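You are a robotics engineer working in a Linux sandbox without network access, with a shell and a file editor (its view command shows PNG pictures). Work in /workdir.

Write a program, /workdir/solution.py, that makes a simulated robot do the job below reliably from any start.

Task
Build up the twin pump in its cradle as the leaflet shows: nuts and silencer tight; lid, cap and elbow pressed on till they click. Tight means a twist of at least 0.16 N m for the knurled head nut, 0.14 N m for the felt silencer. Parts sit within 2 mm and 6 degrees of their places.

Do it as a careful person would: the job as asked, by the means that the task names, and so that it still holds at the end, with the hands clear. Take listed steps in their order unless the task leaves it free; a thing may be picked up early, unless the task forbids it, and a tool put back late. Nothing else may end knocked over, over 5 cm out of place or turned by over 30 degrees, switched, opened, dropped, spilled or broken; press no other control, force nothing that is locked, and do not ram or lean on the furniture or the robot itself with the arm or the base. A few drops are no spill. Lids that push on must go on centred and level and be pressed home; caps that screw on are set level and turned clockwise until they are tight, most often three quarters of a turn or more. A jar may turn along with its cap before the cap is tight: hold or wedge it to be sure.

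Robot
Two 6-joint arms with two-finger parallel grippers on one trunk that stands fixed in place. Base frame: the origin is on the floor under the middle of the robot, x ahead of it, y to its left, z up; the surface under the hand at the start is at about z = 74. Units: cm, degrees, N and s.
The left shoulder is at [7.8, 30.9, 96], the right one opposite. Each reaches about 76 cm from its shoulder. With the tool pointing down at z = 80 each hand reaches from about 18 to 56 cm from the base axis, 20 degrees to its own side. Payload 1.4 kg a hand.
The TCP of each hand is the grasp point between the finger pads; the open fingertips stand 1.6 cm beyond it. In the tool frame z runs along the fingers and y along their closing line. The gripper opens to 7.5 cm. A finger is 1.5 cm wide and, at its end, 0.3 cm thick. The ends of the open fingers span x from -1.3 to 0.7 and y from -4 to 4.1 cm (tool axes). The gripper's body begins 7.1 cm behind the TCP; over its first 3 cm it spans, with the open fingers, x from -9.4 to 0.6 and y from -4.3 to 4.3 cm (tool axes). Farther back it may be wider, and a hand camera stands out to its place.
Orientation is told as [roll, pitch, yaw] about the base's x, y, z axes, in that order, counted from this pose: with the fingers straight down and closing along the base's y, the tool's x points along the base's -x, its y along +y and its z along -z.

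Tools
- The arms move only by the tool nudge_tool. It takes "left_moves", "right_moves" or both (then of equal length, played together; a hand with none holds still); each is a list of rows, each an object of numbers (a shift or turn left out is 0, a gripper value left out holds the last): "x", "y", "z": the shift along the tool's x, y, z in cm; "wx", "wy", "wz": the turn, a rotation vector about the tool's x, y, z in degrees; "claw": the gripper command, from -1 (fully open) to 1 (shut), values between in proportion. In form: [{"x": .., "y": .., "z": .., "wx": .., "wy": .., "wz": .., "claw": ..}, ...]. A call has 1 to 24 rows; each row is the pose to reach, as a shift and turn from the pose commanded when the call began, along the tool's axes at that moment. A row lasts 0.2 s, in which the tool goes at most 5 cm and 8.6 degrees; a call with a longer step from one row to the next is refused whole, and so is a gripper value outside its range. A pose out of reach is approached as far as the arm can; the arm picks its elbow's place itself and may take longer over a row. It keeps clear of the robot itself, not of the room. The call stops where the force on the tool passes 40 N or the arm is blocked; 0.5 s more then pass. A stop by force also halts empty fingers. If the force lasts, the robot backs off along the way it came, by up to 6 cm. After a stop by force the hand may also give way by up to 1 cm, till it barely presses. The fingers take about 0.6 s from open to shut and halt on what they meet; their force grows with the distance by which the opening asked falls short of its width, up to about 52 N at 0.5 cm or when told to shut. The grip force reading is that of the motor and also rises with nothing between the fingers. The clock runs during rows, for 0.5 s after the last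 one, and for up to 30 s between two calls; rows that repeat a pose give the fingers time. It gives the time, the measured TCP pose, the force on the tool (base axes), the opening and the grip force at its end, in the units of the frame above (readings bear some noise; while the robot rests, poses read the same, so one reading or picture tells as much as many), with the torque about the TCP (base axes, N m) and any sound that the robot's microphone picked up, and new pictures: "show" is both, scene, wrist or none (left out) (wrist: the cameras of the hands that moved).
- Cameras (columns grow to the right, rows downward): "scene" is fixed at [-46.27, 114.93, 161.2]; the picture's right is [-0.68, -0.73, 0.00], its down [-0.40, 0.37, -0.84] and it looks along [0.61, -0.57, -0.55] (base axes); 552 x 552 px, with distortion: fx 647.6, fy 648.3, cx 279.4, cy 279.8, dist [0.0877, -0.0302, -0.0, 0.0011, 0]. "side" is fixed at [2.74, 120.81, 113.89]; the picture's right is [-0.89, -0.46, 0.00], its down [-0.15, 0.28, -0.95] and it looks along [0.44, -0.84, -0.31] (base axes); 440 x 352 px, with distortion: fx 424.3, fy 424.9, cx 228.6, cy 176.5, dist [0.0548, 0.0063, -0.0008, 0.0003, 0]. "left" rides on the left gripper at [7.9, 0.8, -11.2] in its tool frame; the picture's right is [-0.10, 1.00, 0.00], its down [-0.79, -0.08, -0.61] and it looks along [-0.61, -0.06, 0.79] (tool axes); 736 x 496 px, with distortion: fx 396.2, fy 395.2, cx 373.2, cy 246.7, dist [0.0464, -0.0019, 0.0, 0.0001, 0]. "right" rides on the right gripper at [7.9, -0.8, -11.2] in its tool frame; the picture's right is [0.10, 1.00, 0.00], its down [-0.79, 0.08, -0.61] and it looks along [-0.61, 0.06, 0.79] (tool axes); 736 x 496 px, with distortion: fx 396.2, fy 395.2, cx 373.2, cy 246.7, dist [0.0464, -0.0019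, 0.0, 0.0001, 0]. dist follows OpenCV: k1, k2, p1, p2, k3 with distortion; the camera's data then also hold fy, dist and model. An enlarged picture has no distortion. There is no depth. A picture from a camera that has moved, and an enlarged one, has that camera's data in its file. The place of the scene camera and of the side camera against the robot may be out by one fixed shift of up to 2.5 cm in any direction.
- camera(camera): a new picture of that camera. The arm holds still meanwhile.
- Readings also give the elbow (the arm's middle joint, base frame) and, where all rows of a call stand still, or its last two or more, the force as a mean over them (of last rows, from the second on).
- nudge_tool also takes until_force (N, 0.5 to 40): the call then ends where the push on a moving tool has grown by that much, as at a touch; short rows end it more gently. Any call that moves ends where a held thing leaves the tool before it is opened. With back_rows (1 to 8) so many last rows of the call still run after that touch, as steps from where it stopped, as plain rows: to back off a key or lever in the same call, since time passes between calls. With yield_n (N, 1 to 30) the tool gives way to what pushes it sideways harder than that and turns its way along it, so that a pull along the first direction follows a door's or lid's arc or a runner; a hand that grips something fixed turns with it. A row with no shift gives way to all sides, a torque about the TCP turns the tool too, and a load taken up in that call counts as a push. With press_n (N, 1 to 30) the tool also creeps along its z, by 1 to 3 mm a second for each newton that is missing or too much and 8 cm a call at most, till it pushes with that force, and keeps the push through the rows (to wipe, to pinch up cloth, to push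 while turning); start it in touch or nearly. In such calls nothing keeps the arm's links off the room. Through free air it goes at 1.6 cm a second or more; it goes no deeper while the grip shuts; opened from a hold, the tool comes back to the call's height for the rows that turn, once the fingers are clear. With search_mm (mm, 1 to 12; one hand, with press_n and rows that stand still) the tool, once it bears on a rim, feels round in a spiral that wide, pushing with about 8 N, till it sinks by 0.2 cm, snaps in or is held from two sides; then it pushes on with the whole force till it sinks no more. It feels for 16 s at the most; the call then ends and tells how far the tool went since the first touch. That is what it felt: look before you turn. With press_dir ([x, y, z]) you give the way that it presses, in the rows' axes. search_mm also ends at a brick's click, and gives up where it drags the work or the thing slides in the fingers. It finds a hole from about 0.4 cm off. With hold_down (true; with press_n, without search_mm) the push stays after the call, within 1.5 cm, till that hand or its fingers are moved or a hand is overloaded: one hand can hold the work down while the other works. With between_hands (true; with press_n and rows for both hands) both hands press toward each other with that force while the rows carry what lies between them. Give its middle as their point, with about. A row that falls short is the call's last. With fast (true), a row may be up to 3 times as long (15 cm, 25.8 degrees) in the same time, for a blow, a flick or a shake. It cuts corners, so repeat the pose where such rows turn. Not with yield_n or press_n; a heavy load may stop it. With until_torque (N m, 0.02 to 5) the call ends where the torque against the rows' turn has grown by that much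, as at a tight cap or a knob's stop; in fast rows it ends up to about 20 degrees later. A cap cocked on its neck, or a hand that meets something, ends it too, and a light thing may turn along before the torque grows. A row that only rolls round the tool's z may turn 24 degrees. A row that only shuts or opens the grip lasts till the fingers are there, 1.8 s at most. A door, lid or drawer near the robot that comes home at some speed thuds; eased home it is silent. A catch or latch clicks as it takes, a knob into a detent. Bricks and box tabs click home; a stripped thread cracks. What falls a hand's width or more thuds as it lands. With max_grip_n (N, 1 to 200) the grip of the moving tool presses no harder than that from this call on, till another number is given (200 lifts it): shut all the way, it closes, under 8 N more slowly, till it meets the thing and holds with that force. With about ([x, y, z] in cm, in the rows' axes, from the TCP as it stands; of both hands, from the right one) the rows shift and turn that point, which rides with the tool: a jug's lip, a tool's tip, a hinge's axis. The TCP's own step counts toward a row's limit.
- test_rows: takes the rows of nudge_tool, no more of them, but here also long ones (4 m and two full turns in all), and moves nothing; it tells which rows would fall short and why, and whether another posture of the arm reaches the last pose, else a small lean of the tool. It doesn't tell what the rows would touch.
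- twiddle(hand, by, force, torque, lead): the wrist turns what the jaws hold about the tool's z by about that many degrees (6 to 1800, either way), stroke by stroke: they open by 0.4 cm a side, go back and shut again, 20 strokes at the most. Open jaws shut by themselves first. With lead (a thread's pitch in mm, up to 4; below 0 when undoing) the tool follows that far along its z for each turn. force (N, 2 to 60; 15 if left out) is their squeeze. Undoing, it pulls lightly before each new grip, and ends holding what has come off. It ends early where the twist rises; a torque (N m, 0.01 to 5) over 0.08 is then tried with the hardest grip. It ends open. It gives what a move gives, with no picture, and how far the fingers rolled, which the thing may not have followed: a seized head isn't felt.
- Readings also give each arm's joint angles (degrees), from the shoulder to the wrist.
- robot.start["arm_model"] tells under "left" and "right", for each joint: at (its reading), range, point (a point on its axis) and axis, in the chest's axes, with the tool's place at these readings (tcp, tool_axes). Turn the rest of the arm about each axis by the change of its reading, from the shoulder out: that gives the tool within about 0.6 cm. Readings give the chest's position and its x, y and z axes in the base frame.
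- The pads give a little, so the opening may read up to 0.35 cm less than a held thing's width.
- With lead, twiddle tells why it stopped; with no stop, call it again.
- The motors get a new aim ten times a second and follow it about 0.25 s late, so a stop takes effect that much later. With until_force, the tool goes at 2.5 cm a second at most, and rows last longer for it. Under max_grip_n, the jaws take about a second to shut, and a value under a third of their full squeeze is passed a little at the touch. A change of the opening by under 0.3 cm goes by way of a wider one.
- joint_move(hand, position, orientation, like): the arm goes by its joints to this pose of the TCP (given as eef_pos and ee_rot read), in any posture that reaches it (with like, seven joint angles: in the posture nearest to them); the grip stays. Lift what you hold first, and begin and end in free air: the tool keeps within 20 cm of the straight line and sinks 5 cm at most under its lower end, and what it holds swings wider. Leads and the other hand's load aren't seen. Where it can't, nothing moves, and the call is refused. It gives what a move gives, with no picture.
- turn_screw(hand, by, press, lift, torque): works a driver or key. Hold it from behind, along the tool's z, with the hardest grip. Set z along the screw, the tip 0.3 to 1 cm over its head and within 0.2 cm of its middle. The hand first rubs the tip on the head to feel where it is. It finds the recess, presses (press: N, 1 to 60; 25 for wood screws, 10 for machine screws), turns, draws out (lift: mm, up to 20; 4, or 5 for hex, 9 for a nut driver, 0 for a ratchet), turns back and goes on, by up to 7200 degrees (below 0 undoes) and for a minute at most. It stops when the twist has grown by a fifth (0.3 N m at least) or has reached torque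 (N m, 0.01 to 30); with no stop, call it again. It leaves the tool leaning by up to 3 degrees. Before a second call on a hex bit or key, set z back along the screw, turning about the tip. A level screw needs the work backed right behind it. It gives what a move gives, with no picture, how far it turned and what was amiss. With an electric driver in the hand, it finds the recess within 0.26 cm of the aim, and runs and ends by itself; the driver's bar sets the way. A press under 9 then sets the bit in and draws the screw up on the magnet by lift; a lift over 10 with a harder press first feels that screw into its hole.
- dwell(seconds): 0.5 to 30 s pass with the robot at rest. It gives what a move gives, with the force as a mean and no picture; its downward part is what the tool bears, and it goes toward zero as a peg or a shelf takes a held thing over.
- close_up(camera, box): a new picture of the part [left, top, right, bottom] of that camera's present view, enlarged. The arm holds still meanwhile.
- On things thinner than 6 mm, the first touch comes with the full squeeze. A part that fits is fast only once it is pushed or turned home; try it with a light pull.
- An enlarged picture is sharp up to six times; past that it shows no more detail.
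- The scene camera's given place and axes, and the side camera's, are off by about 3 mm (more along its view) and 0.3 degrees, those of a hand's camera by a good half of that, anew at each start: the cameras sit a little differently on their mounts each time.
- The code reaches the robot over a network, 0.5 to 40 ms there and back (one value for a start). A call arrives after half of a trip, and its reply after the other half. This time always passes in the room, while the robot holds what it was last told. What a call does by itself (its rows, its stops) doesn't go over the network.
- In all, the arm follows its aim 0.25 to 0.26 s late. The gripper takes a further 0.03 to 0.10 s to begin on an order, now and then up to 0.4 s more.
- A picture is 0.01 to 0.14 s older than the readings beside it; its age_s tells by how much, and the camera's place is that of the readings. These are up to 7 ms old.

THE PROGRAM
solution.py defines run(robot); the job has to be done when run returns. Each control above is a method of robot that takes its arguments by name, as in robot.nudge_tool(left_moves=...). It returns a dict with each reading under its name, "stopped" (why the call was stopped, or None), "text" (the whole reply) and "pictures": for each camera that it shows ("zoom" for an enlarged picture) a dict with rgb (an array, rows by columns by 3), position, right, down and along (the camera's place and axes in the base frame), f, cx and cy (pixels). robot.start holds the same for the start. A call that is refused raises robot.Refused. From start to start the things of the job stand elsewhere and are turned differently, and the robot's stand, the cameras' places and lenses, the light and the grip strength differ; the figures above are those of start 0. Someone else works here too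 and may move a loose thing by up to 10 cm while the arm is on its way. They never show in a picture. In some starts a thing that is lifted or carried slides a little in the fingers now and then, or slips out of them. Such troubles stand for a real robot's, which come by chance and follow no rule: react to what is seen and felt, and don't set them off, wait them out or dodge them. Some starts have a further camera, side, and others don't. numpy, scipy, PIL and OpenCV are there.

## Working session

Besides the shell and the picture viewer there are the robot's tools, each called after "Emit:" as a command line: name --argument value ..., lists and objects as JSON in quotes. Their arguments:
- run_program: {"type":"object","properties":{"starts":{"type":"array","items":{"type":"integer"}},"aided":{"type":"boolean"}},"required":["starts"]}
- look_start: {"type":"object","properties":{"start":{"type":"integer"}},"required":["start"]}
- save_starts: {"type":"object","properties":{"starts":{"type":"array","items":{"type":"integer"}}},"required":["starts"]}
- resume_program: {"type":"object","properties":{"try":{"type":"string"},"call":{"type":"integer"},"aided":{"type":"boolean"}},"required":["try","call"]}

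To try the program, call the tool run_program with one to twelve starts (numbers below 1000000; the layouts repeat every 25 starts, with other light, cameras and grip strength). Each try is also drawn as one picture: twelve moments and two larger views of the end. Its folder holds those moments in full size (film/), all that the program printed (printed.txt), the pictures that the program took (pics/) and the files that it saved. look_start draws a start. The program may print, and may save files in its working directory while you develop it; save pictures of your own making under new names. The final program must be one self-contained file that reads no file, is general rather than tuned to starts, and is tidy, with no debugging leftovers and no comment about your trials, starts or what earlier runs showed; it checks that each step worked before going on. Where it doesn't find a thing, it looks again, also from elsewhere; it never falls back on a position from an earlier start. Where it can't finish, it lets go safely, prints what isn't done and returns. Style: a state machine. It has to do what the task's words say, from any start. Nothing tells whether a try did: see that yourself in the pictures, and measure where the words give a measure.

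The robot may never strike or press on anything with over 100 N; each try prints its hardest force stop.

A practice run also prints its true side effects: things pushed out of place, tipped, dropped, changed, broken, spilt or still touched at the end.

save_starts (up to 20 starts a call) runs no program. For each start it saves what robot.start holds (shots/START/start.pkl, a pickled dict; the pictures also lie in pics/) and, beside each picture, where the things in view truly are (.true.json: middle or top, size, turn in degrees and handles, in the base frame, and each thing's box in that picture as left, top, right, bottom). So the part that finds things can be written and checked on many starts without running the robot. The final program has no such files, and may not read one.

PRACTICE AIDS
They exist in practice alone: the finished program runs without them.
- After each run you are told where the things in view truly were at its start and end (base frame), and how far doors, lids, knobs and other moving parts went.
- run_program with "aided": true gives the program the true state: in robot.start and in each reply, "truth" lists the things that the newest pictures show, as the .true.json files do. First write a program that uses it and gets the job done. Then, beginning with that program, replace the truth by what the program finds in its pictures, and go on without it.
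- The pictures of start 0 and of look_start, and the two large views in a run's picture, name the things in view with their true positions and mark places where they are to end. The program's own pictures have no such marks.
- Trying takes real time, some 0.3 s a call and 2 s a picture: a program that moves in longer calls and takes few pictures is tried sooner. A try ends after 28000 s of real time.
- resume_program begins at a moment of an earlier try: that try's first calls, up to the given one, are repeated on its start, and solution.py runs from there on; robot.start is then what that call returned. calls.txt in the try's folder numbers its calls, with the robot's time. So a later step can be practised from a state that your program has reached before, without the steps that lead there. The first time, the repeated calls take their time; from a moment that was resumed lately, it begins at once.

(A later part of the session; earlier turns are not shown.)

```bash
cd /workdir && cat src/g_hand.py
```

```text
# ---------------------------------------------------------------- looking and handling

class Trouble(Exception):
    """A step did not go as planned."""


def withdrawn(tools, straight, rise):
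    """Tool poses lifted by `rise`: straight up for the first stretch, then also back along the fingers."""
    back = UP - tools[..., :3, 2]
    lifted = np.array(tools)
    lifted[..., :3, 3] += min(rise, straight) * UP + max(rise - straight, 0) * back / back[..., 2:]
    return lifted


class Hand(Arm):
    """An arm at work on the bench."""

    CLEAR = 8.5
    RAKE_WIDTH, RAKE_PUSH, SCREW_PUSH = 1.0, 6.0, 3.0
    FIRM, TIGHT = 0.37, 0.48
    RAKES = np.array([leaning(sway, tilt) @ turn([0, 0, roll]) for sway in (-40, -15, 0, 15, 40)
                      for tilt in (-20, 0, 15, 30, 40, 45, 50, 55, 60, 64) for roll in (-90, -65, -45, -28, 0, 28, 45, 65, 90)])

    def __init__(self, robot, side, bench):
        super().__init__(robot, side, bench.gauge)
        self.bench, self.other = bench, None
        self.lens = View(robot.start["pictures"][side])
        self.part = self.grasp = self.hold = self.first_hold = None
        self.random = np.random.default_rng(0)

    # -- getting about

    def bulk(self):
        """The room that this arm takes up."""
        centres = np.r_[carry(self.tool, hand_balls(self.side, self.width)[0]), self.chain.forward(self.joints)[0][2:]]
        shape = Shape().solid((centres[:, None] + 4.5 * np.r_[np.eye(3), -np.eye(3)]).reshape(-1, 3))
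        return shape.prism(circle(7, self.chain.foot[:2], 8), 86, 125)

    def obstacles(self, without=None):
        return self.bench.obstacles(without).add(self.other.bulk())

    def travel(self, joints, width=None):
        """Goes to a posture by a clear way. The fingers first go to `width`, where nothing is in their way."""
        obstacles = self.obstacles()
        if width is not None and abs(width - self.width) > 0.2:
            if min(Space(self, obstacles, each).gaps(self.joints[None])[0] for each in np.linspace(self.width, width, 4)) < 0.5:
                self.back_off()
            self.grip(width)
        load = carry(self.hold, self.part.kind.bulk) if self.part else None
        path = Space(self, obstacles, self.width, load).route(self.joints, joints)
        if path is None:
            raise Trouble("no clear way")
        if not self.follow(path, 3.0 if self.part else 4.0):
            raise Trouble("the arm was stopped on its way")
        if self.astray:
            self.regain()

    def slide(self, goal, pace=1.5, **options):
        if not self.glide(goal, pace, **options):
            raise Trouble("the hand met something")

    def park(self):
        sign = self.chain.sign
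        joints = self.joints_for(pose([22, -52 * sign, 102], leaning(-50 * sign, 5)))
        if np.abs(joints - self.joints).max() > 8:
            self.travel(joints)

    def rate(self, tools, width, obstacles, straight, rise, need=0.3, spare=2.0):
        """The cost of working at each of these poses and of leaving it upward; infinite if that can't be done."""
        costs, space = np.zeros(len(tools)), Space(self, obstacles, width)
        heights = np.linspace(0, rise, int(rise / 2.2) + 2)
        postures = [self.joints_for(withdrawn(tools, straight, height)) for height in heights]
        slack = np.min([self.slack(joints) for joints in postures], 0)
        costs += np.where(slack > spare, 0.1 * np.maximum(12 - slack, 0) + 0.003 * np.abs(postures[0][:, 5]), np.inf)
        narrowest = np.full(len(tools), 1.2)
        for joints in postures:
            alive = np.flatnonzero(np.isfinite(costs) & (narrowest > need))
            if len(alive):
                narrowest[alive] = np.minimum(narrowest[alive], space.gaps(joints[alive], 1.2, graze=2.0))
        return np.where(narrowest > need, costs + 2 * (1.2 - narrowest), np.inf)

    def pick_costs(self, kind, grasp, poses, obstacles):
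        """For each pose of a part, the cost of the best way to reach it with this grasp, and that way."""
        ways = poses[:, None] @ kind.alike(np.eye(4))
        costs = self.rate(grasp.tool(ways.reshape(-1, 4, 4)), grasp.wide, obstacles, 1.5, self.CLEAR).reshape(len(poses), -1)
        return costs.min(1), ways[np.arange(len(poses)), costs.argmin(1)]

    def hook(self, part, shift, obstacles, shunned):
        """The best way to set a fingertip behind an edge of a part to rake it along, and its cost.

        Ways like the `shunned` ones cost more.
        """
        kind, ahead, level = part.kind, unit(shift), part.level
        rotations = turn([0, 0, heading(part.place - self.chain.foot)]) @ self.RAKES
        points, fingers = finger_ends(self.RAKE_WIDTH) @ rotations.transpose(0, 2, 1), rotations[:, :, 2]
        lows = points[..., 2].min(1)

        def section(dip):
            """What of the fingers lies within `dip` of their lowest point: its middle, and its outline about that."""
            under = np.where(points[..., 2:] < lows[:, None, None] + dip, points, np.nan)
            middles = np.c_[(np.nanmax(under, 1) + np.nanmin(under, 1))[:, :2] / 2, lows + dip]
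            return middles, np.nan_to_num((under - middles[:, None]) * [1, 1, 0])

        fronts = [middles @ ahead + (outlines @ ahead).max(1) for middles, outlines in map(section, (0.1, 0.6))]
        slopes = np.degrees(np.arctan2(0.5, fronts[1] - fronts[0]))
        tilts = np.degrees(np.arccos(-fingers[:, 2]))
        costs = 0.02 * tilts + 0.12 * np.maximum(35 - slopes, 0) + 0.003 * (1 + unit(fingers * [1, 1, 0]) @ ahead) * tilts ** 2
        for hook in shunned:
            costs += 3 * (Rotation.from_matrix(hook.tool(level)[:3, :3].T @ rotations).magnitude() < 0.35)
        dips = [min(0.6, kind.rim - 0.1)]
        middles, outlines = section(dips[0])
        behind = kind.extent(-ahead @ level[:3, :3], (outlines @ level[:3, :3])[..., :2]).max(1) + 0.15
        places, totals = [level[:3, 3] - behind[:, None] * ahead + kind.rim * UP - middles], [costs]
        for x, y, radius in kind.holes:
            dips.append(min(0.6 * radius, 0.6))
            middles, outlines = section(dips[-1])
            places.append(carry(level, [x, y, kind.rim]) - middles)
            totals.append(np.where(np.linalg.norm(outlines, axis=2).max(1) < radius, costs + (1 if radius > 0.4 else 4), np.inf))
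        tools = np.tile(np.eye(4), (len(places) * len(rotations), 1, 1))
        tools[:, :3, :3], tools[:, :3, 3] = np.tile(rotations, (len(places), 1, 1)), np.concatenate(places)
        totals = np.concatenate(totals)
        for share, rise in ((0, self.CLEAR), (1, self.CLEAR), (0.5, 1.0)):
            totals[totals > 14] = np.inf
            alive = np.flatnonzero(np.isfinite(totals))
            if not len(alive):
                return np.inf, None
            totals[alive] += self.rate(pose(share * shift) @ tools[alive], self.RAKE_WIDTH, obstacles, 1.5, rise, 0.5) / 3
        best = np.argmin(totals)
        edge, way = divmod(best, len(rotations))
        return totals[best], Grasp(inverse(tools[best]) @ level, self.RAKE_WIDTH, round(tilts[way]), dips[edge], 0.0)

    def outlooks(self, count=200):
        """Random postures high over the table."""
        draws = self.random.uniform([20, -80, 90, -10, -115], [62, 80, 112, 55, 115], (8 * count, 5))
        joints = self.joints_for(np.array([
            pose(self.chain.foot * [1, 1, 0] + far * level_dir(swing) + z * UP, leaning(swing, tilt) @ turn([0, 0, roll]))
            for far, swing, z, tilt, roll in draws]))
        joints = joints[self.slack(joints) > 6]
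        gaps, heights = Space(self, self.obstacles(), self.OPEN).room(joints, 4.0)
        return joints[(gaps > 3.5) & (heights > 12)][:count]

    def sees(self, joints, points, blinds, far=52.0):
        """For each posture, how steeply the camera sees each point; 0 where it doesn't see it well."""
        cover, values = self.cover(), []
        for camera in self.true(joints) @ self.mount:
            seen = carry(inverse(camera), points)
            good = Bench.well_seen(self.lens, camera, points, far) & self.lens.holds(self.lens.project(seen), 35)
            good[good] = ~cover.hides(np.zeros(3), seen[good], 0.5) & ~blinds.hides(camera[:3, 3], points[good], 0.8)
            values.append(good * ((camera[2, 3] - points[:, 2]) / np.linalg.norm(seen, axis=1)) ** 2)
        return np.array(values)

    # -- looking

    def cover(self, load=True):
        """What the hand puts before its camera, in the camera's frame."""
        shape = Shape().add(hand_cover(self.width), inverse(self.mount))
        return shape.add(self.part.kind.shape, inverse(self.mount) @ self.hold) if self.part and load else shape

    def zoom(self, points, sharpness=55.0):
        return self.close_up(self.lens, carry(inverse(self.camera), points), sharpness)

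    def find_mount(self):
        """Finds how the camera sits on the hand, from the fingers at two openings."""
        doubt = adjoint(self.mount) @ spread(0.12, 0.25) @ adjoint(self.mount).T
        for width in (2.6, self.OPEN):
            self.grip(width, 3)
            fit = Fit(self.picture(), finger_shape(self.side, self.width), inverse(self.mount), doubt).run(2, 500)
            if fit.score > 0.4:
                self.mount, doubt = inverse(fit.pose), fit.left

    def sight(self, view, shape, where, own, cover, on_pump=False, keep=2, tries=800):
        """Fits a shape that should stand at `where`, give or take `own` and what the gauge leaves open."""
        rows = -adjoint(inverse(where) @ self.tool) @ self.sensitivity(self.links)
        if on_pump:
            rows[:, Gauge.PUMP] = adjoint(inverse(where) @ self.gauge.pump)
        doubt = rows @ self.gauge.doubt @ rows.T + own
        return Fit(view, shape, inverse(self.camera) @ where, doubt, cover).run(keep, tries), rows

    def trust(self, fit, rows):
        self.gauge.learn(rows, fit.doubt, fit.offset, fit.left)

    def see_pump(self, view, extra=None, keep=2, tries=800):
        """Sets the gauge by the pump in this picture. True if the pump showed well enough."""
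        cover = self.cover()
        if extra:
            cover.add(extra.kind.shape, inverse(self.camera) @ self.gauge.pump @ extra.pose)
        fit, rows = self.sight(view, self.bench.assembly(), self.gauge.pump, spread(0.01, 0.05), cover, True, keep, tries)
        if fit.score > 0.55 and fit.count > 90:
            self.trust(fit, rows)
            return True
        return False

    def coloured(self, view, kind, fit, blinds, groups):
        """Tells whether a fitted part shows in the colours of its kind, or in the first few of them."""
        hidden = self.bench.mask(view, self.camera, blinds.add(self.cover(), self.camera))
        return kind.paint.match(view, fit.pose[None], hidden, groups)[0][0] > 0.6

    def look_around(self, kinds):
        """Brings what is known of the table up to date with a new picture, and returns the picture."""
        view = self.picture()
        self.see_pump(view)
        self.bench.note_leaflet(view, self.camera, self.cover())
        self.bench.scan(view, self.camera, self.cover(), kinds)
        return view

    def see_part(self, part, doubt):
        """Measures a loose part anew from close by. True if it is there, False if not, None if too much of it is hidden."""
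        kind = part.kind
        view = self.zoom(carry(part.pose, kind.hull * [1 + 2 * doubt / kind.radius, 1 + 2 * doubt / kind.radius, 1]))
        cover = self.cover().add(self.bench.obstacles(part), inverse(self.camera))
        own = spread([doubt, doubt, 0.04], [0.25, 0.25, 8 * doubt if kind.period else 0.1])
        fit, rows = self.sight(view, kind.shape, part.level, own, cover)
        if fit.count < 25:
            return None
        plainly = fit.score > 0.8 and fit.count > 50
        if fit.score < 0.55 or not self.coloured(view, kind, fit, self.bench.blinds(), 1 if plainly else None):
            return False
        self.trust(fit, rows)
        part.pose, part.rank, part.belief = self.camera @ fit.pose, fit.score, Part.SURE
        return True

    def see_seated(self, part, sharpness=40.0):
        """Measures how a part sits on the pump, near where it should. True if it shows there."""
        kind = part.kind
        view = self.zoom(carry(self.gauge.pump @ part.pose, kind.hull * max(2.6 / kind.radius, 1)), sharpness)
        self.see_pump(view, part)
        cover = self.cover().add(self.bench.assembly(part), inverse(self.camera) @ self.gauge.pump)
        doubt = spread([0.08, 0.08, 0.3], [1.5, 1.5, 2.0 if kind.period else 0.1])
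        fit, _ = self.sight(view, kind.shape, self.gauge.pump @ part.pose, doubt, cover, True)
        if fit.score < 0.55 or fit.count < 25 or not self.coloured(view, kind, fit, Shape(), 1):
            return False
        part.pose = inverse(self.gauge.pump) @ self.camera @ fit.pose
        return True

    @property
    def holds(self):
        return self.part is not None and abs(self.width - self.grasp.width + 0.15) < 0.45

    def feel_hold(self):
        if not self.holds:
            raise Trouble("the %s is not in the fingers" % self.part.kind.name)

    def see_hold(self, view):
        """Measures how the part lies in the fingers. Raises Trouble if it isn't there."""
        kind, cover = self.part.kind, self.cover(load=False).add(self.bench.assembly(), inverse(self.camera) @ self.gauge.pump)
        self.feel_hold()
        lever = adjoint(inverse(self.first_hold) @ pose([0, 0, 1.0]))

        def fitted(shift, swing, tries):
            doubt = lever @ spread([shift, 0.04, shift], [0.8, swing, 0.8]) @ lever.T
            return Fit(view, kind.shape, inverse(self.mount) @ self.first_hold, doubt, cover).run(2, tries)
        fit = fitted(0.1, 1.5, 300)
        if fit.score < 0.78:
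            slid = fitted(0.6, 10.0, 1500)
            if slid.score > max(fit.score + 0.08, 0.65) and slid.count > 0.75 * fit.count:
                fit = slid
        if fit.score < 0.45:
            raise Trouble("the %s doesn't show in the fingers" % kind.name)
        self.hold = self.mount @ fit.pose
        if norm(fit.offset[:3]) > 0.3 or norm(fit.offset[3:]) > 4:
            self.first_hold = self.hold

    @property
    def askew(self):
        """Whether the held part has turned, or slid aside or too deep into the fingers."""
        slid = step_of(inverse(self.grasp.hold) @ self.hold)
        return norm(slid[3:]) > 10 or norm(slid[:2]) > 0.9 or slid[2] > 0.45

    @property
    def barely_holds(self):
        return (inverse(self.grasp.hold) @ self.hold)[2, 3] < -max(0.5 * self.grasp.depth, 0.3)

    # -- handling loose parts

    def pick(self, part, grasp):
        """From above a part that has just been measured, takes it and lifts it clear."""
        straight = 1.5 if part.rest else 0.5
        self.slide(withdrawn(grasp.tool(part.pose), straight, min(grasp.depth + 0.8, 4.0)), 2.0)
        if self.see_part(part, 0.2) is False:
            raise Trouble("the %s is no longer there" % part.kind.name)
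        self.slide(withdrawn(grasp.tool(part.pose), straight, 0.5), 1.0)
        self.seize(part, grasp, part.pose)
        self.bench.loose.remove(part)
        self.leave(straight, self.CLEAR, 1.5)
        self.see_hold(self.zoom(carry(self.tool @ self.hold, part.kind.hull + np.sign(part.kind.hull - 0.1))))

    def seize(self, part, grasp, where):
        """With the fingers about a part, brings them to their place and shuts them."""
        goal, nip = grasp.tool(where), (0, 0, 1.0)
        self.settle(shifted(goal, 0.3 * UP), nip, 0.08, 0.2, 1.5, 4)
        self.settle(goal, nip, 0.1, 0.08, 1.5, 3)
        hold = grasp.aside @ inverse(self.tool) @ where
        self.grip(grasp.width + 0.5)
        self.grip(0.0)
        if abs(self.width - grasp.width + 0.15) > 0.4:
            self.grip(grasp.wide)
            raise Trouble("the fingers missed the %s" % part.kind.name)
        hold[1, :] = grasp.hold[1, :]
        self.part, self.grasp = part, grasp.swayed(0)
        self.hold = self.first_hold = pose(hold[:3, 3], Rotation.from_matrix(hold[:3, :3]).as_matrix())

    def leave(self, straight, rise, pace=2.0):
        """Lifts the hand clear."""
        tool = self.tool
        bend = withdrawn(tool, straight, min(straight, rise))
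        self.follow(self.eased(np.r_[between(tool, bend), between(bend, withdrawn(tool, straight, rise))]), pace)

    def back_off(self):
        """Takes the hand up out of whatever it was at; empty fingers open first."""
        self.relax()
        if self.part is None:
            self.grip(min(max(self.width + 1.2, 2.5), self.OPEN), 2)
        tool = self.tool
        over_pump = self.gauge.pump_origin is not None and norm((tool - self.gauge.pump)[:2, 3]) < 12.5
        rise = (BED + 25 if over_pump else TABLE + self.CLEAR + 2) - tool[2, 3]
        if rise > 0.5:
            self.leave(20 if over_pump else 1.5, rise, 1.2)

    def lift_off(self, part):
        """Lifts the open fingers straight up from a part on the pump, till they are above it and above the studs."""
        top = BED + max(part.place[2] + part.kind.height, 18.3)
        self.leave(20, top + 2.2 - carry(self.tool, self.TIPS)[2], 1.3)

    def has_room(self, tools, width, without=None):
        """Tells whether the hand can still come down to these poses, by what is known now."""
        return np.isfinite(self.rate(np.array(tools), width, self.bench.obstacles(without), 1.5, self.CLEAR, 0.1, 0.5)).all()

    def put(self, where, kinds):
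        """Sets the held part down on the table, after a look for parts of these kinds in its way."""
        part = self.part
        self.travel(self.joints_for(withdrawn(where @ inverse(self.hold), 1.5, self.CLEAR)))
        self.see_hold(self.look_around(kinds))
        goal = where @ inverse(self.hold)
        if not self.has_room([goal], self.grasp.wide) or any(Part(part.kind, where).clashes(each) for each in self.bench.loose):
            raise Trouble("the %s can't be set down here" % part.kind.name)
        self.slide(withdrawn(goal, 1.5, 1.5), 2.0)
        self.feel_hold()
        self.settle(shifted(goal, 0.6 * UP), self.hold[:3, 3], 0.3, 0.2, 0.8, 4)
        self.touch_down(goal)
        self.bear(-2.0 * UP, self.hold[:3, 3])
        self.relax()
        part.pose, part.rest = self.tool @ self.hold, 0.0
        part.pose = part.level
        self.bench.loose.append(part)
        self.grip(self.grasp.loose, 2)
        self.grip(self.grasp.wide)
        self.part = None
        self.leave(1.5, self.CLEAR)

    def drag(self, part, hook, shift):
        """From above a part, sets a fingertip behind one of its edges and rakes it in for as long as it follows."""
        self.slide(withdrawn(hook.tool(part.pose), 1.5, 2.0), 2.0)
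        self.see_part(part, 0.2)
        goal, ahead, stride = hook.tool(part.pose), unit(shift), 0.15 + 2 * hook.depth
        self.settle(shifted(goal, (hook.depth + 0.35) * UP), self.TIPS, 0.08, 0.2, 2.5, 6)
        self.touch_down(goal)
        self.bear(-self.RAKE_PUSH / 2 * UP, self.TIPS)
        start, origin, touch = self.tool, part.place, carry(inverse(hook.hold), self.TIPS)
        seen = True
        for gone in np.arange(stride, norm(shift) + 0.8 + stride, stride):
            before = carry(self.tool, self.TIPS)
            pulled = self.glide(shifted(start, gone * ahead), 0.5, push=self.RAKE_PUSH)
            tips = carry(self.tool, self.TIPS)
            part.pose = shifted(part.pose, 0.8 * (tips - before) * [1, 1, 0])
            seen_before, seen = seen, self.see_part(part, 0.5)
            if not (pulled and (seen or seen_before)) or (part.place - origin) @ ahead > norm(shift) - 0.3:
                break
            if seen and (tips - carry(part.pose, touch)) @ ahead > stride:
                break
        self.relax()
        self.leave(1.5, self.CLEAR)

    def sink(self, depth, owed):
        """Aims the tool lower by `depth`, and makes up what is `owed` sideways and in turn. Returns how far it sank.

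        What the move leaves open is written back to `owed`.
        """
        before, point = self.tool, self.hold[:3, 3] if self.part else (0, 0, 1.5)
        owed[2] = -depth
        change = self.best_change(owed, point, np.array([0.05, 0.05, 0.08, 0.8, 0.8, 0.6]))
        owed -= self.rates(point) @ change
        way, lag = np.sign(change), self.aim - self.joints
        self.send(self.short_rows([self.aim + change + np.where(way * lag < 0.15, self.leads(way) - lag, 0)]))
        return (carry(before, point) - carry(self.tool, point))[2]

    def touch_down(self, goal):
        """Lowers the tool in short steps till it rests on something near this pose."""
        short, owed = 0.0, np.zeros(6)
        for _ in range(12):
            height = (self.tool - goal)[2, 3]
            depth = np.clip(0.6 * height, 0.15, 0.4)
            short = max(short + depth - self.sink(depth, owed) - 0.03, 0)
            if short > 0.2 and height < 0.6 or short > 0.6 or height < -0.7:
                return

    # -- fitting

    def line_up(self, seat, height):
        """Brings the held part exactly over its seat, by pictures of both."""
        kind = self.part.kind
        for _ in range(4):
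            spot = self.gauge.pump @ seat
            self.settle(shifted(spot, height * UP) @ inverse(self.hold), self.hold[:3, 3], 0.05, 0.15, 0.8, 6)
            before = inverse(self.gauge.pump) @ self.tool @ self.hold
            view = self.zoom(np.r_[carry(self.tool @ self.hold, kind.hull), carry(spot, kind.hull)], 42.0)
            self.see_hold(view)
            if self.askew:
                raise Trouble("the %s lies askew in the fingers" % kind.name)
            if not (self.see_pump(view) or self.see_pump(self.picture())):
                raise Trouble("the pump doesn't show under the %s" % kind.name)
            after = inverse(self.gauge.pump) @ self.tool @ self.hold
            if np.linalg.norm(carry(after, kind.bulk[[0, -1]]) - carry(before, kind.bulk[[0, -1]]), axis=1).max() < 0.2:
                break
        self.settle(shifted(self.gauge.pump @ seat, height * UP) @ inverse(self.hold), self.hold[:3, 3], 0.05, 0.2, 0.8, 5)

    def over(self, seat):
        """How high the held part is over its seat."""
        return (self.tool @ self.hold - self.gauge.pump @ seat)[2, 3]

    def enter(self, seat, depth, limit):
        """Lowers the held part till it is `depth` over its seat, clicks, or withstands a push of `limit` newtons."""
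        clicks, short, force, owed = self.clicks, 0.0, 0.0, np.zeros(6)
        for _ in range(60):
            height, lead = self.over(seat), self.part.kind.lead
            if height <= depth or force >= limit or self.clicks > clicks:
                break
            if short < 0.35:
                down = min(0.25 if height > lead - 0.4 else 0.6, max(height - max(depth, 0), 0) + 0.2)
                if height > lead + 0.05:
                    owed = self.miss(self.gauge.pump @ seat @ inverse(self.hold), self.hold[:3, 3])
                sank = max(self.sink(down, owed), 0)
                short = max(short + (down - sank) * (0.5 if self.over(seat) > lead + 0.3 else 1) - 0.05, 0)
            else:
                force = max(force + 2.0, 5.0)
                self.bear(-force * UP, self.hold[:3, 3])
                if height - self.over(seat) > 0.3 and self.over(seat) > 0.6:
                    self.relax()
                    short = force = 0.0
            self.feel_hold()
        self.relax()

    # -- screwing

    def free_to_turn(self, hold, width, poses, obstacles):
        """For each pose of a part that is held so, whether the hand can stand there with ease."""
        tools = poses @ inverse(hold)
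        return (self.rate(tools, width, obstacles, 20, 1.0, 0.1) < 3.2) & (self.joints_for(tools)[:, 2] > Chain.BEND + 28)

    def stroke_plan(self, kind, spot, obstacles):
        """The grasp that turns a part farthest at this spot, and the yaws at which a stroke begins and ends."""
        yaws = heading(spot[:3, 3] - self.chain.foot) + np.arange(130, -131, -5.0)
        poses, best = upright_poses(spot[None, :3, 3], yaws, spot[2, 3]), (0, None, 0, 0)
        for grasp in kind.grasps((13, 8, 20, 28)):
            free = self.free_to_turn(grasp.hold, grasp.wide, poses, obstacles)
            for first, last in np.flatnonzero(np.diff(np.r_[False, free, False])).reshape(-1, 2):
                if last - first > best[0] + 3:
                    best = last - first, grasp, yaws[first], yaws[last - 1]
        if best[0] < 8:
            raise Trouble("no room to turn the %s" % kind.name)
        return best[1:]

    def yaw_at(self, spot, hold):
        """The yaw of a part held so, counted on from the arm's heading without a jump."""
        ahead = heading(spot[:3, 3] - self.chain.foot)
        return ahead + wrap(yaw_of(self.tool @ hold) - ahead)

    def swing(self, spot, hold, yaw, pace, **options):
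        """Turns the hand about the upright line through the spot. False if it was stopped."""
        now = self.yaw_at(spot, hold)
        poses = upright_poses(spot[None, :3, 3], np.linspace(now, yaw, int(abs(yaw - now) / 3) + 2)[1:], spot[2, 3])
        return self.follow(self.joints_for(poses @ inverse(hold)), pace, fast=pace > 4, **options)

    @property
    def twist(self):
        """The clockwise torque that the hand puts on what it holds, friction included."""
        return self.reply[self.side + "_ft_torque"][2]

    def wind(self, spot, hold, end, pace):
        """One clockwise stroke as far as the yaw `end`. True if the part has become tight on the way.

        The twist that counts as tight leaves room for the friction that the reading includes.
        """
        if self.swing(spot, hold, end, pace, push=self.SCREW_PUSH, until_torque=0.25) and self.twist < self.FIRM:
            return False
        stride, firm = 4.0, 0
        for _ in range(14):
            yaw = self.yaw_at(spot, hold)
            if yaw < end - 9:
                break
            self.swing(spot, hold, yaw - stride, 3.0, push=self.SCREW_PUSH)
            stride, firm = np.clip(yaw - self.yaw_at(spot, hold) + 1.5, 4.0, 6.0), firm + (self.twist > self.FIRM)
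            if self.twist > self.TIGHT or firm > 5:
                return True
        return False
```

```bash
cd /workdir && cat src/f_bench.py src/c_parts_kinds.py
```

```text
# ---------------------------------------------------------------- what stands on the table

def upright_poses(places, yaws, z):
    """Level poses at each of the places with each of the yaws."""
    poses = np.array([pose([0, 0, z], yaw=yaw) for yaw in yaws])[None].repeat(len(places), 0)
    poses[..., :2, 3] = np.asarray(places)[:, None, :2]
    return poses.reshape(-1, 4, 4)


class Bench:
    """What is known of the table: the pump with its fitted parts, the loose parts and the furniture."""

    NEAR_EDGE = 16.5
    BARE_PUMP = pump_shape()

    def __init__(self, gauge):
        self.gauge = gauge
        self.loose, self.fitted, self.fixtures = [], [], []
        self.leaflets = self.votes = None

    # -- the pump and the furniture

    def find_pump(self, view, camera):
        """Looks for the cradle anywhere on the table. Returns the fit of the pump, or None."""
        poses = inverse(camera) @ upright_poses(np.mgrid[25:70, -60:60].reshape(2, -1).T, [0], BED)
        match, shown = CRADLE_PAINT.match(view, poses)
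        best = np.argmax(match * (shown > 0.6))
        fit = Fit(view, self.BARE_PUMP, poses[best], spread([1.5, 1.5, 1.0], [1.0, 1.0, 3.0])).run()
        return fit if match[best] > 0.55 and fit.score > 0.55 else None

    def place_pump(self, where):
        self.gauge.place_pump(pose([*where[:2, 3], BED], yaw=yaw_of(where)))
        places = np.mgrid[16:32:1.0, -48:49:1.5].reshape(2, -1).T + where[:2, 3]
        self.leaflets = upright_poses(places, range(-12, 13, 3), TABLE)
        self.votes = np.zeros(len(self.leaflets))

    def note_leaflet(self, view, camera, cover):
        """Adds up, for each place where the leaflet may stand, how well its rim fits this picture."""
        hidden = self.mask(view, camera, Shape().add(cover, camera), 25.0)
        inward = unit(np.clip(LEAFLET_RIM, [0.6, -20, 2], [14.3, 20, 26]) - LEAFLET_RIM)
        poses = inverse(camera) @ self.leaflets
        for points, gain, loss in ((LEAFLET_RIM + 0.9 * inward, 1, 1), (LEAFLET_RIM - 1.1 * inward, -1, 0)):
            seen = points @ poses[:, :3, :3].transpose(0, 2, 1) + poses[:, None, :3, 3]
            pixels = view.project(seen)
            cells = pixels.clip(0, view.size - 1).astype(int)
            shown = view.holds(pixels) & (seen[..., 2] > 5) & ~hidden[cells[..., 1], cells[..., 0]]
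            paper = view.colour("paper", pixels)
            self.votes += (shown * (gain * paper - loss * (1 - paper))).sum(1)

    def furniture(self):
        """The robot's trunk, the wall, the rails at the table's ends and the leaflet."""
        shape = Shape().add(TRUNK)
        if self.leaflets is None:
            return shape
        x, y = self.gauge.pump[:2, 3]
        shape.prism(outline(4, 300, 0, (x + 49, y)), TABLE, 200)
        for end in (y - 66, y + 67):
            shape.prism(outline(80, 6, 0, (x + 12, end)), TABLE, TABLE + 5)
            shape.prism(outline(10, 8, 0, (x + 45, end)), TABLE, 200)
        likely = self.leaflets[self.votes >= self.votes.max() - 3]
        corners = LEAFLET.solids[0].corners
        return shape.solid(np.concatenate([carry(where, corners) for where in likely[::len(likely) // 40 + 1]]))

    def assembly(self, without=None):
        """The pump with the parts fitted so far, in its own frame."""
        shape = Shape().add(self.BARE_PUMP)
        for part in self.fitted:
            if part is not without:
                shape.add(part.kind.shape, part.pose)
        return shape

    def obstacles(self, without=None):
        shape = self.furniture()
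        if self.leaflets is None:
            return shape.prism(outline(70, 200, 0, (55, 0)), TABLE, TABLE + 19)
        shape.add(self.assembly(without), self.gauge.pump, edges=False)
        for fixture, where in self.fixtures:
            shape.add(fixture, where, edges=False)
        for part in self.loose:
            if part is not without:
                shape.add(part.kind.shape, part.pose, edges=False)
        return shape

    def blinds(self):
        """What may hide loose parts."""
        return self.furniture().add(self.assembly(), self.gauge.pump, edges=False)

    def floor(self, spacing):
        """A grid over the table top that is within reach, and which of its points are free of furniture."""
        x, y = self.gauge.pump[:2, 3]
        grid = np.stack(np.meshgrid(np.arange(self.NEAR_EDGE + 1, x + 42, spacing), np.arange(y - 60, y + 61, spacing),
                                    [TABLE], indexing="ij"), -1)[:, :, 0]
        reach = np.hypot(grid[..., 0] - 6, np.abs(grid[..., 1]) - 30)
        return grid, (reach < 79) & (np.abs(carry(inverse(self.gauge.pump), grid)[..., :2]) > [6.5, 11.3]).any(-1)

    # -- loose parts

    @staticmethod
    def mask(view, camera, blinds, depth=None):
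        """The pixels at which something stands before the table."""
        columns, rows = np.meshgrid(*(np.arange(0, count, 4) + 1.5 for count in view.size))
        rays = view.rays(np.c_[columns.ravel(), rows.ravel()]) @ camera[:3, :3].T
        if depth is None:
            depth = ((camera[2, 3] - TABLE - 0.1) / np.maximum(-rays[:, 2], 0.2))[:, None]
        hidden = blinds.hides(camera[:3, 3], camera[:3, 3] + rays * depth, 0.12).reshape(columns.shape)
        return cv2.dilate(hidden.astype(np.uint8), np.ones((2, 2))).repeat(4, 0).repeat(4, 1) > 0

    @staticmethod
    def well_seen(lens, camera, points, far=55.0):
        """Which of these points lie in the picture, near enough and steeply enough below the camera."""
        seen = carry(inverse(camera), points)
        distance = np.linalg.norm(seen, axis=-1)
        steep = camera[2, 3] - points[..., 2] > np.minimum(0.012 * distance, 0.55) * distance
        return (seen[..., 2] > 4) & lens.holds(lens.project(seen)) & (distance < far) & steep

    def candidates(self, view, camera, hidden, kind, rest):
        """Poses at which the colours of this kind show, the best first."""
        spacing = 0.3 if kind.radius < 3 else 0.45
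        grid, free = self.floor(spacing)
        colour, probes, _ = kind.paint.groups[0]
        tops = grid + UP * (rest + probes[0, :, 2].mean())
        free &= self.well_seen(view, camera, tops)
        pixels = view.project(carry(inverse(camera), tops[free]))
        cells = pixels.astype(int)
        coloured = np.zeros(free.shape, np.uint8)
        coloured[free] = (view.colour(colour, pixels) > 0.5) & ~hidden[cells[:, 1], cells[:, 0]]
        away = cv2.distanceTransform(1 - coloured, cv2.DIST_L2, 3) * spacing
        hollow = kind in (SLEEVE, GASKET)
        poses = upright_poses(grid[free & (away < (2.6 if hollow else 0.5))], range(0, kind.period or 1, 15), TABLE + rest)
        match, shown = kind.paint.match(view, inverse(camera) @ poses, hidden)
        match *= (shown > 0.65) * (0.9 + 0.1 * shown)
        order = np.argsort(-match)[:(match > 0.72).sum()]
        return poses[order]

    def scan(self, view, camera, cover, kinds):
        """Brings the list of loose parts up to date with a picture, looking for parts of these kinds."""
        hidden = self.mask(view, camera, self.blinds().add(cover, camera))
        for part in self.loose:
            if self.should_show(view, camera, hidden, part):
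                part.belief -= 1
        self.loose = [part for part in self.loose if part.belief > 0]
        eye, explained = camera[:3, 3], Shape()
        for kind in KINDS:
            for rest in kind.rests if kind in kinds else ():
                poses = self.candidates(view, camera, hidden, kind, rest)
                for _ in range(6):
                    rays = poses[:, :3, 3] + UP * kind.height - eye
                    poses = poses[~explained.hides(eye, eye + rays * (TABLE - eye[2]) / rays[:, 2:], 0.2)]
                    if not len(poses):
                        break
                    part = Part(kind, poses[0], rest)
                    if self.identify(view, camera, cover, hidden, part):
                        self.note(part)
                        explained.add(part.body(), part.pose, edges=False)
                    poses = poses[np.linalg.norm(poses[:, :2, 3] - poses[0, :2, 3], axis=1) > 0.6 * kind.radius + 0.6]
            for part in self.loose:
                if part.kind is kind:
                    explained.add(part.body(), part.pose, edges=False)
        self.note_fixtures()

    def identify(self, view, camera, cover, hidden, part):
        """Tells whether a supposed part is truly there, and sets its pose and rank by its edges."""
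        kind, worth = part.kind, 1 / (1 + (norm(part.place - camera[:3, 3]) / 70) ** 2)
        for known in self.loose:
            turned = wrap(yaw_of(known.pose) - yaw_of(part.pose), kind.period or 1e-6)
            if known.kind is kind and norm(known.place - part.place) < 0.8 and abs(turned) < 15 and known.rank > 0.8 * worth:
                return True
        doubt = spread([0.35, 0.35, 0.12], [0.5, 0.5, 8 if kind.period else 0.1])
        fit = Fit(view, kind.shape, inverse(camera) @ part.pose, doubt, cover).run(1, 400)
        paints = [kind.paint, STAND_PAINT] if part.fixture is STAND else [kind.paint]
        match = min(paint.match(view, fit.pose[None], hidden)[0][0] for paint in paints)
        part.pose, part.rank = camera @ fit.pose, fit.score * match * worth
        return fit.score > 0.62 and match > 0.75

    def note(self, part):
        """Enters a sighting: as a known part, or as a new one that takes the place of doubtful, less marked ones."""
        rivals = [known for known in self.loose if known.clashes(part)]
        twins = [known for known in rivals if known.kind is part.kind]
        if twins:
            twins[0].confirm(part)
            self.loose = [known for known in self.loose if known not in twins[1:]]
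        elif all(known.belief < 3 and KINDS.index(known.kind) > KINDS.index(part.kind) for known in rivals):
            self.loose = [known for known in self.loose if known not in rivals] + [part]

    def should_show(self, view, camera, hidden, part):
        """Tells whether nothing keeps this part from showing in the picture, and yet its colours don't."""
        corners = carry(part.pose, part.kind.hull)
        others = Shape()
        for other in self.loose:
            if other is not part:
                others.add(other.kind.shape, other.pose, edges=False)
        if not self.well_seen(view, camera, corners, 45).all() or others.hides(camera[:3, 3], corners, 0.5).any():
            return False
        near = upright_poses(part.place[:2] + np.mgrid[-1:1.1:0.25, -1:1.1:0.25].reshape(2, -1).T,
                             [yaw_of(part.pose)], part.place[2])
        match, shown = part.kind.paint.match(view, inverse(camera) @ near, hidden)
        return shown.min() > 0.95 and match.max() < 0.6

    def note_fixtures(self):
        """The pipe's holder and the gaskets' stands stay where these parts were seen on them."""
        for part in self.loose:
            if part.fixture and part.belief > 1:
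                self.fixtures = [(shape, where) for shape, where in self.fixtures if norm((where[:3, 3] - part.place)[:2]) > 4]
                self.fixtures.append((part.fixture, shifted(part.level, -part.rest * UP)))


def dots(z, *points):
    """Points at one height, each with its mirror images about both axes."""
    return at_height(np.unique([(sx * x, sy * y) for x, y in points for sx in (-1, 1) for sy in (-1, 1)], axis=0), z)


def hoop(radius, z, centre=(0, 0), count=12):
    return at_height(circle(radius, centre, count), z)


def surroundings(points, height, colour="mat", enough=0.85):
    """The paint group that asks for this colour all round a thing."""
    return colour, enough, at_height(points[:, :2], 0), at_height(points[:, :2], height)


class Kind:
    """One kind of part.

    period: the turn after which it looks the same, 0 if it is round.
    grips: for each closing line, its yaw against the part's y, the part's width along it, its middle,
        and how far above the part's foot the fingertips stay.
    lead: how far above its seat it first meets the pump.
    fastening: what makes it fast, if anything: "click" or "screw".
    rests: the heights over the table at which it may lie.
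    rim: the height of the edge behind which a finger can rake it in; None if it would fall over.
    holes: x, y and radius of the holes in its top that take a fingertip's corner.
    """

    def __init__(self, name, shape, paint, period, grips, lead, fastening=None, rests=(0.0,), rim=None, holes=()):
        self.name, self.shape, self.paint, self.period = name, shape, paint, period
        self.grips, self.lead, self.fastening, self.rests = grips, lead, fastening, rests
        self.rim, self.holes = rim, holes
        corners = np.concatenate([solid.corners for solid in shape.solids])
        self.hull = corners[ConvexHull(corners).vertices]
        self.height = corners[:, 2].max()
        self.radius = np.linalg.norm(corners[:, :2], axis=1).max()
        self.inner = -ConvexHull(corners[:, :2]).equations[:, 2].max()
        low, high = corners.min(0), corners.max(0)
        lattice = np.array(list(itertools.product(*(np.linspace(a, b, int((b - a) / 1.6) + 2) for a, b in zip(low, high)))))
        radial = np.linalg.norm(lattice[:, :2], axis=1, keepdims=True)
        self.bulk = np.c_[lattice[:, :2] * np.minimum(self.radius / np.maximum(radial, 1e-6), 1), lattice[:, 2]]

    def alike(self, where):
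        """All poses in which the part lies as it does in this one."""
        return np.array([where @ pose(yaw=yaw) for yaw in np.arange(0, 360, self.period or 15)])

    def extent(self, direction, starts=np.zeros(2)):
        """How far the part's outline lies from these points, in a level direction of its own frame."""
        planes = ConvexHull(self.hull[:, :2]).equations
        planes = planes[planes[:, :2] @ direction[:2] > 0.05]
        return ((-planes[:, 2] - starts @ planes[:, :2].T) / (planes[:, :2] @ direction[:2])).min(-1)

    def grasps(self, tilts):
        """The ways to hold the part with the tool leaning by these angles about its closing line."""
        found = []
        for (yaw, width, middle, floor), tilt in itertools.product(self.grips, tilts):
            for way in (0, 180) if self.period == 360 else (0,):
                rotation = leaning(yaw + way, tilt)
                nip = rotation @ [0.55 * np.clip(tilt / 25, -1, 1), 0, 1.5]
                tool = pose([-nip[0], middle - nip[1], floor - tip_corners(rotation)[:, 2].min()], rotation)
                found.append(Grasp(inverse(tool), width, tilt, self.height - floor))
        return found


def tip_corners(rotations, width=0.0):
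    """From the TCP to the outer corners of the fingers' ends, in base axes."""
    corners = np.array([(x, y * (width / 2 + 0.3), z) for x, z in ((0.6, 1.5), (-0.8, 1.35)) for y in (-1, 1)])
    return corners @ np.swapaxes(rotations, -1, -2)


def finger_ends(width):
    """Points along the edges of the fingers' ends, in the tool frame."""
    loops = [np.array([(0.63, 0.6 * outer, -0.4), (0.6, 0.3 * outer, 1.5), (0.6, 0, 1.5), (0.6, 0.3 * outer, 1.5),
                       (-0.8, 0.3 * outer, 1.35), (-2.1, 0.6 * outer, -0.4)]) for outer in (0, 1)]
    points = np.concatenate([np.linspace(a, b, int(norm(b - a) / 0.07) + 1) for loop in loops for a, b in zip(loop, loop[1:])])
    return np.r_[points + [0, width / 2, 0], points * [1, -1, 1] - [0, width / 2, 0]]


class Grasp:
    """A way to hold a part: `hold` is the part's pose in the tool frame, `depth` how far the fingers reach down it.

    With `sway`, the tool comes at the part leaning toward one finger, and the part squares up as the fingers shut.
    """

    def __init__(self, hold, width, tilt, depth, play=1.5, sway=0.0):
        self.hold, self.width, self.tilt, self.depth, self.sway = hold, width, tilt, depth, sway
        self.wide, self.loose = min(width + play, 7.5), width + 0.6
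        self.aside = swung(np.array([0, 0, 1.3]), [sway, 0, 0])

    def swayed(self, sway):
        return Grasp(self.hold, self.width, self.tilt, self.depth, sway=sway)

    def tool(self, where):
        """The tool's pose at the part."""
        return pose(UP * np.radians(abs(self.sway)) * (self.wide / 2 - 0.4)) @ where @ inverse(self.hold) @ self.aside


class Part:
    """A part that has been seen. `rank` tells how well, `belief` how often, less the times that it failed to show."""

    SURE = 4

    def __init__(self, kind, where, rest=0.0):
        self.kind, self.pose, self.rest = kind, where, rest
        self.rank, self.belief = 0.0, 1

    def clashes(self, other):
        least = max(self.kind.inner + other.kind.inner, self.kind.radius * (self.kind is other.kind), 2.3)
        return norm((self.place - other.place)[:2]) < least

    def confirm(self, sighting):
        """Takes in another sighting of the part. Its pose turns no more than the part's symmetry asks for."""
        self.belief = min(self.belief + 1, self.SURE)
        if sighting.rank > self.rank:
            turned = wrap(yaw_of(sighting.pose) - yaw_of(self.pose))
            self.pose = sighting.pose @ pose(yaw=wrap(turned, self.kind.period or 1e-6) - turned)
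            self.rest, self.rank = sighting.rest, sighting.rank

    @property
    def place(self):
        return self.pose[:3, 3]

    @property
    def level(self):
        """Its pose, set flat on what it rests on."""
        return pose([*self.place[:2], TABLE + self.rest], yaw=yaw_of(self.pose))

    @property
    def fixture(self):
        """The holder or the stand that it rests on, if any."""
        return {PIPE: HOLDER, GASKET: STAND}.get(self.kind) if self.rest else None

    def body(self):
        """Its solids together with those of its fixture."""
        return Shape().add(self.kind.shape).add(self.fixture or Shape(), pose(-self.rest * UP))


AROUND_PLAN = dots(0, (5.1, 0), (5.1, 1.6), (3.6, 3.5), (1.8, 3.5), (0, 3.5))
HEAD_FACE = dots(2.2, (2.4, 0), (3.7, 1.9), (2.0, 2.2), (2.5, 1.0))
STUD_HOLES = [(x, 0, 0.33) for x in STUDS]
HEAD_HOLES = [(0, -1.6, 0.5), (0, 1.2, 0.5)] + STUD_HOLES
BRASS_PORT = ("yellow", 0.45, hoop(0.62, 2.15, (0, -1.6), 8), hoop(0.35, 2.1, (0, -1.6), 8), hoop(0.8, 2.2, (0, -1.6), 8))

CAPACITOR = Kind("capacitor", capacitor_shape(),
                 Paint(("dark", 0.75, hoop(0.7, 6.4)), ("not dark", 0.6, hoop(1.3, 6.35), hoop(1.5, 5.5)),
                       surroundings(circle(2.1, corners=12), 6.3)),
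                 0, [(0, 3.0, 0, 3.6)], 2.22)
LID = Kind("lid", lid_shape(),
           Paint(("yellow", 0.9, dots(1.08, (0, 0), (1.2, 1.5), (1.3, 0), (0, 1.6))),
                 surroundings(dots(0, (2.2, 0), (2.2, 1.4), (1.1, 2.5), (0, 2.5)), 1.08, "not yellow")),
           180, [(0, 4.0, 0, 0.35), (90, 3.4, 0, 0.35)], 0.5, "click", rim=1.08)
CAP = Kind("cap", cap_shape(),
           Paint(("plain", 0.85, np.r_[hoop(0.6, 1.9), hoop(1.35, 1.9)]), ("dark", 0.5, hoop(1.35, 1.9)),
                 surroundings(circle(2.4, corners=12), 1.9)),
           0, [(0, 3.55, 0, 0.4)], 1.48, "click", rim=1.88)
SLEEVE = Kind("sleeve", sleeve_shape(),
              Paint(("plain", 0.7, hoop(2.4, 3.2, count=16), hoop(2.35, 2.0, count=16)),
                    surroundings(circle(3.1, corners=16), 3.2)),
              0, [(0, 5.0, 0, 1.0)], 2.6, rim=3.2, holes=[(0, 0, 2.3)])
PLATE = Kind("valve plate", plate_shape(),
             Paint(("light", 0.85, dots(0.98, (2.3, 0), (3.7, 1.9), (2.0, 2.2), (0.7, 2.1))),
                   ("not yellow", 0.95, dots(0.98, (0.6, 1.6), (0, 2.2), (0, 1.0))), surroundings(AROUND_PLAN, 0.98)),
             180, [(0, 5.6, 0, 0.15)], 4.36, rim=0.98, holes=STUD_HOLES)
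REED = Kind("reed valve", reed_shape(),
            Paint(("blue", 0.75, dots(0.77, (0, 0), (0.45, 0.2), (1.45, 0.2))),
                  surroundings(dots(0, (2.3, 0), (1.4, 1.2)), 0.77, "not blue")),
            180, [(90, 3.41, 0, 0.08), (0, 1.2, 0, 0.24)], 0.72, rim=0.77)
GASKET = Kind("gasket", gasket_shape(),
              Paint(("red", 0.85, dots(0.29, (0, 2.3), (1.8, 2.3), (3.4, 1.7), (3.4, 0.9))),
                    ("not red", 0.9, dots(0.29, (1.5, 1.0), (0, 0))), surroundings(AROUND_PLAN, 0.29, "not red")),
              180, [(0, 5.6, 0, -0.1)], 3.42, rests=(1.7, 0.0), rim=0.29)
BLACK_HEAD = Kind("black head", head_shape(),
                  Paint(("dark", 0.85, HEAD_FACE), BRASS_PORT, surroundings(AROUND_PLAN, 2.19)),
                  360, [(0, 5.6, 0, 0.6)], 3.12, rim=2.19, holes=HEAD_HOLES)
SILVER_HEAD = Kind("silver head", head_shape(),
                   Paint(("light", 0.8, HEAD_FACE), BRASS_PORT, surroundings(AROUND_PLAN, 2.19)),
                   360, [(0, 5.6, 0, 0.6)], 3.12, rim=2.19, holes=HEAD_HOLES)
NUT = Kind("nut", nut_shape(),
           Paint(("plain", 0.8, hoop(0.68, 1.4, count=8)), surroundings(circle(1.6, corners=10), 1.4)),
           0, [(0, 2.06, 0, 0.35)], 1.02, "screw", rim=1.4, holes=[(0, 0, 0.32)])
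ELBOW = Kind("elbow", elbow_shape(),
             Paint(("yellow", 0.7, dots(2.73, (0.4, 0.4), (0, 0))),
                   ("blue", 0.45, *([(x, y, z) for x, z in circle(0.7, (0, 2.02), 8)[1:4]] for y in (-1.8, -2.0, -2.2))),
                   surroundings(dots(0, (1.4, 0), (1.3, 1.3)), 2.73, "not yellow")),
             360, [(90, 1.556, 0, 1.1), (0, 2.9, -0.67, 1.1)], 0.73, "click")
SILENCER = Kind("silencer", silencer_shape(),
                Paint(("paper", 0.8, hoop(0.7, 5.6, count=8)), ("dark", 0.7, hoop(1.45, 5.4)),
                      surroundings(circle(2.2, corners=12), 5.4, "not dark", 0.55)),
                0, [(0, 3.22, 0, 3.2)], 0.72, "screw")
PIPE = Kind("pipe", pipe_shape(),
            Paint(("copper", 0.75, dots(3.6, (0, 0), (0, 1.2), (0, 2.4), (0, 3.6))),
                  ("not copper", 0.9, dots(3.6, (0, 5.6), (1.1, 0), (1.1, 1.8)))),
            180, [(90, 0.93, 0, 2.3)], 0.86, rests=(0.3,))
KINDS = (GASKET, PIPE, BLACK_HEAD, SILVER_HEAD, PLATE, LID, SILENCER, CAPACITOR, SLEEVE, ELBOW, REED, CAP, NUT)

CRADLE_PAINT = Paint(("copper", 0.4, dots(0.77, (5.8, 0), (5.8, 3), (5.8, 8.5), (4, 10.5), (1.5, 10.5))),
                     ("not mat", 0.9, dots(10.7, (0, 6), (3, 4.5), (3, 7.5), (0, 0))),
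                     ("not copper", 0.95, dots(0, (7.5, 0), (7.5, 5), (7.5, 10), (0, 12.3), (4, 12.3))))
STAND_PAINT = Paint(("not mat", 0.7, AROUND_PLAN - UP))
LEAFLET_RIM = np.array([(0, y, 1.0) for y in range(-20, 21, 4)] + [(14.9, y, 27.0) for y in range(-20, 21, 4)]
                       + [(14.9 * k / 8, y, 1 + 26 * k / 8) for k in range(1, 8) for y in (-21, 21)])
TRUNK = Shape().prism(outline(24.5, 87, 0, (4.2, 0)), 79.3, 86.2)
LEAFLET, HOLDER = leaflet_shape(), holder_shape()
STAND = Shape().prism(outline(12.4, 9.4), 0, 0.7).prism(outline(6.5, 3.4), 0, 1.65)
```

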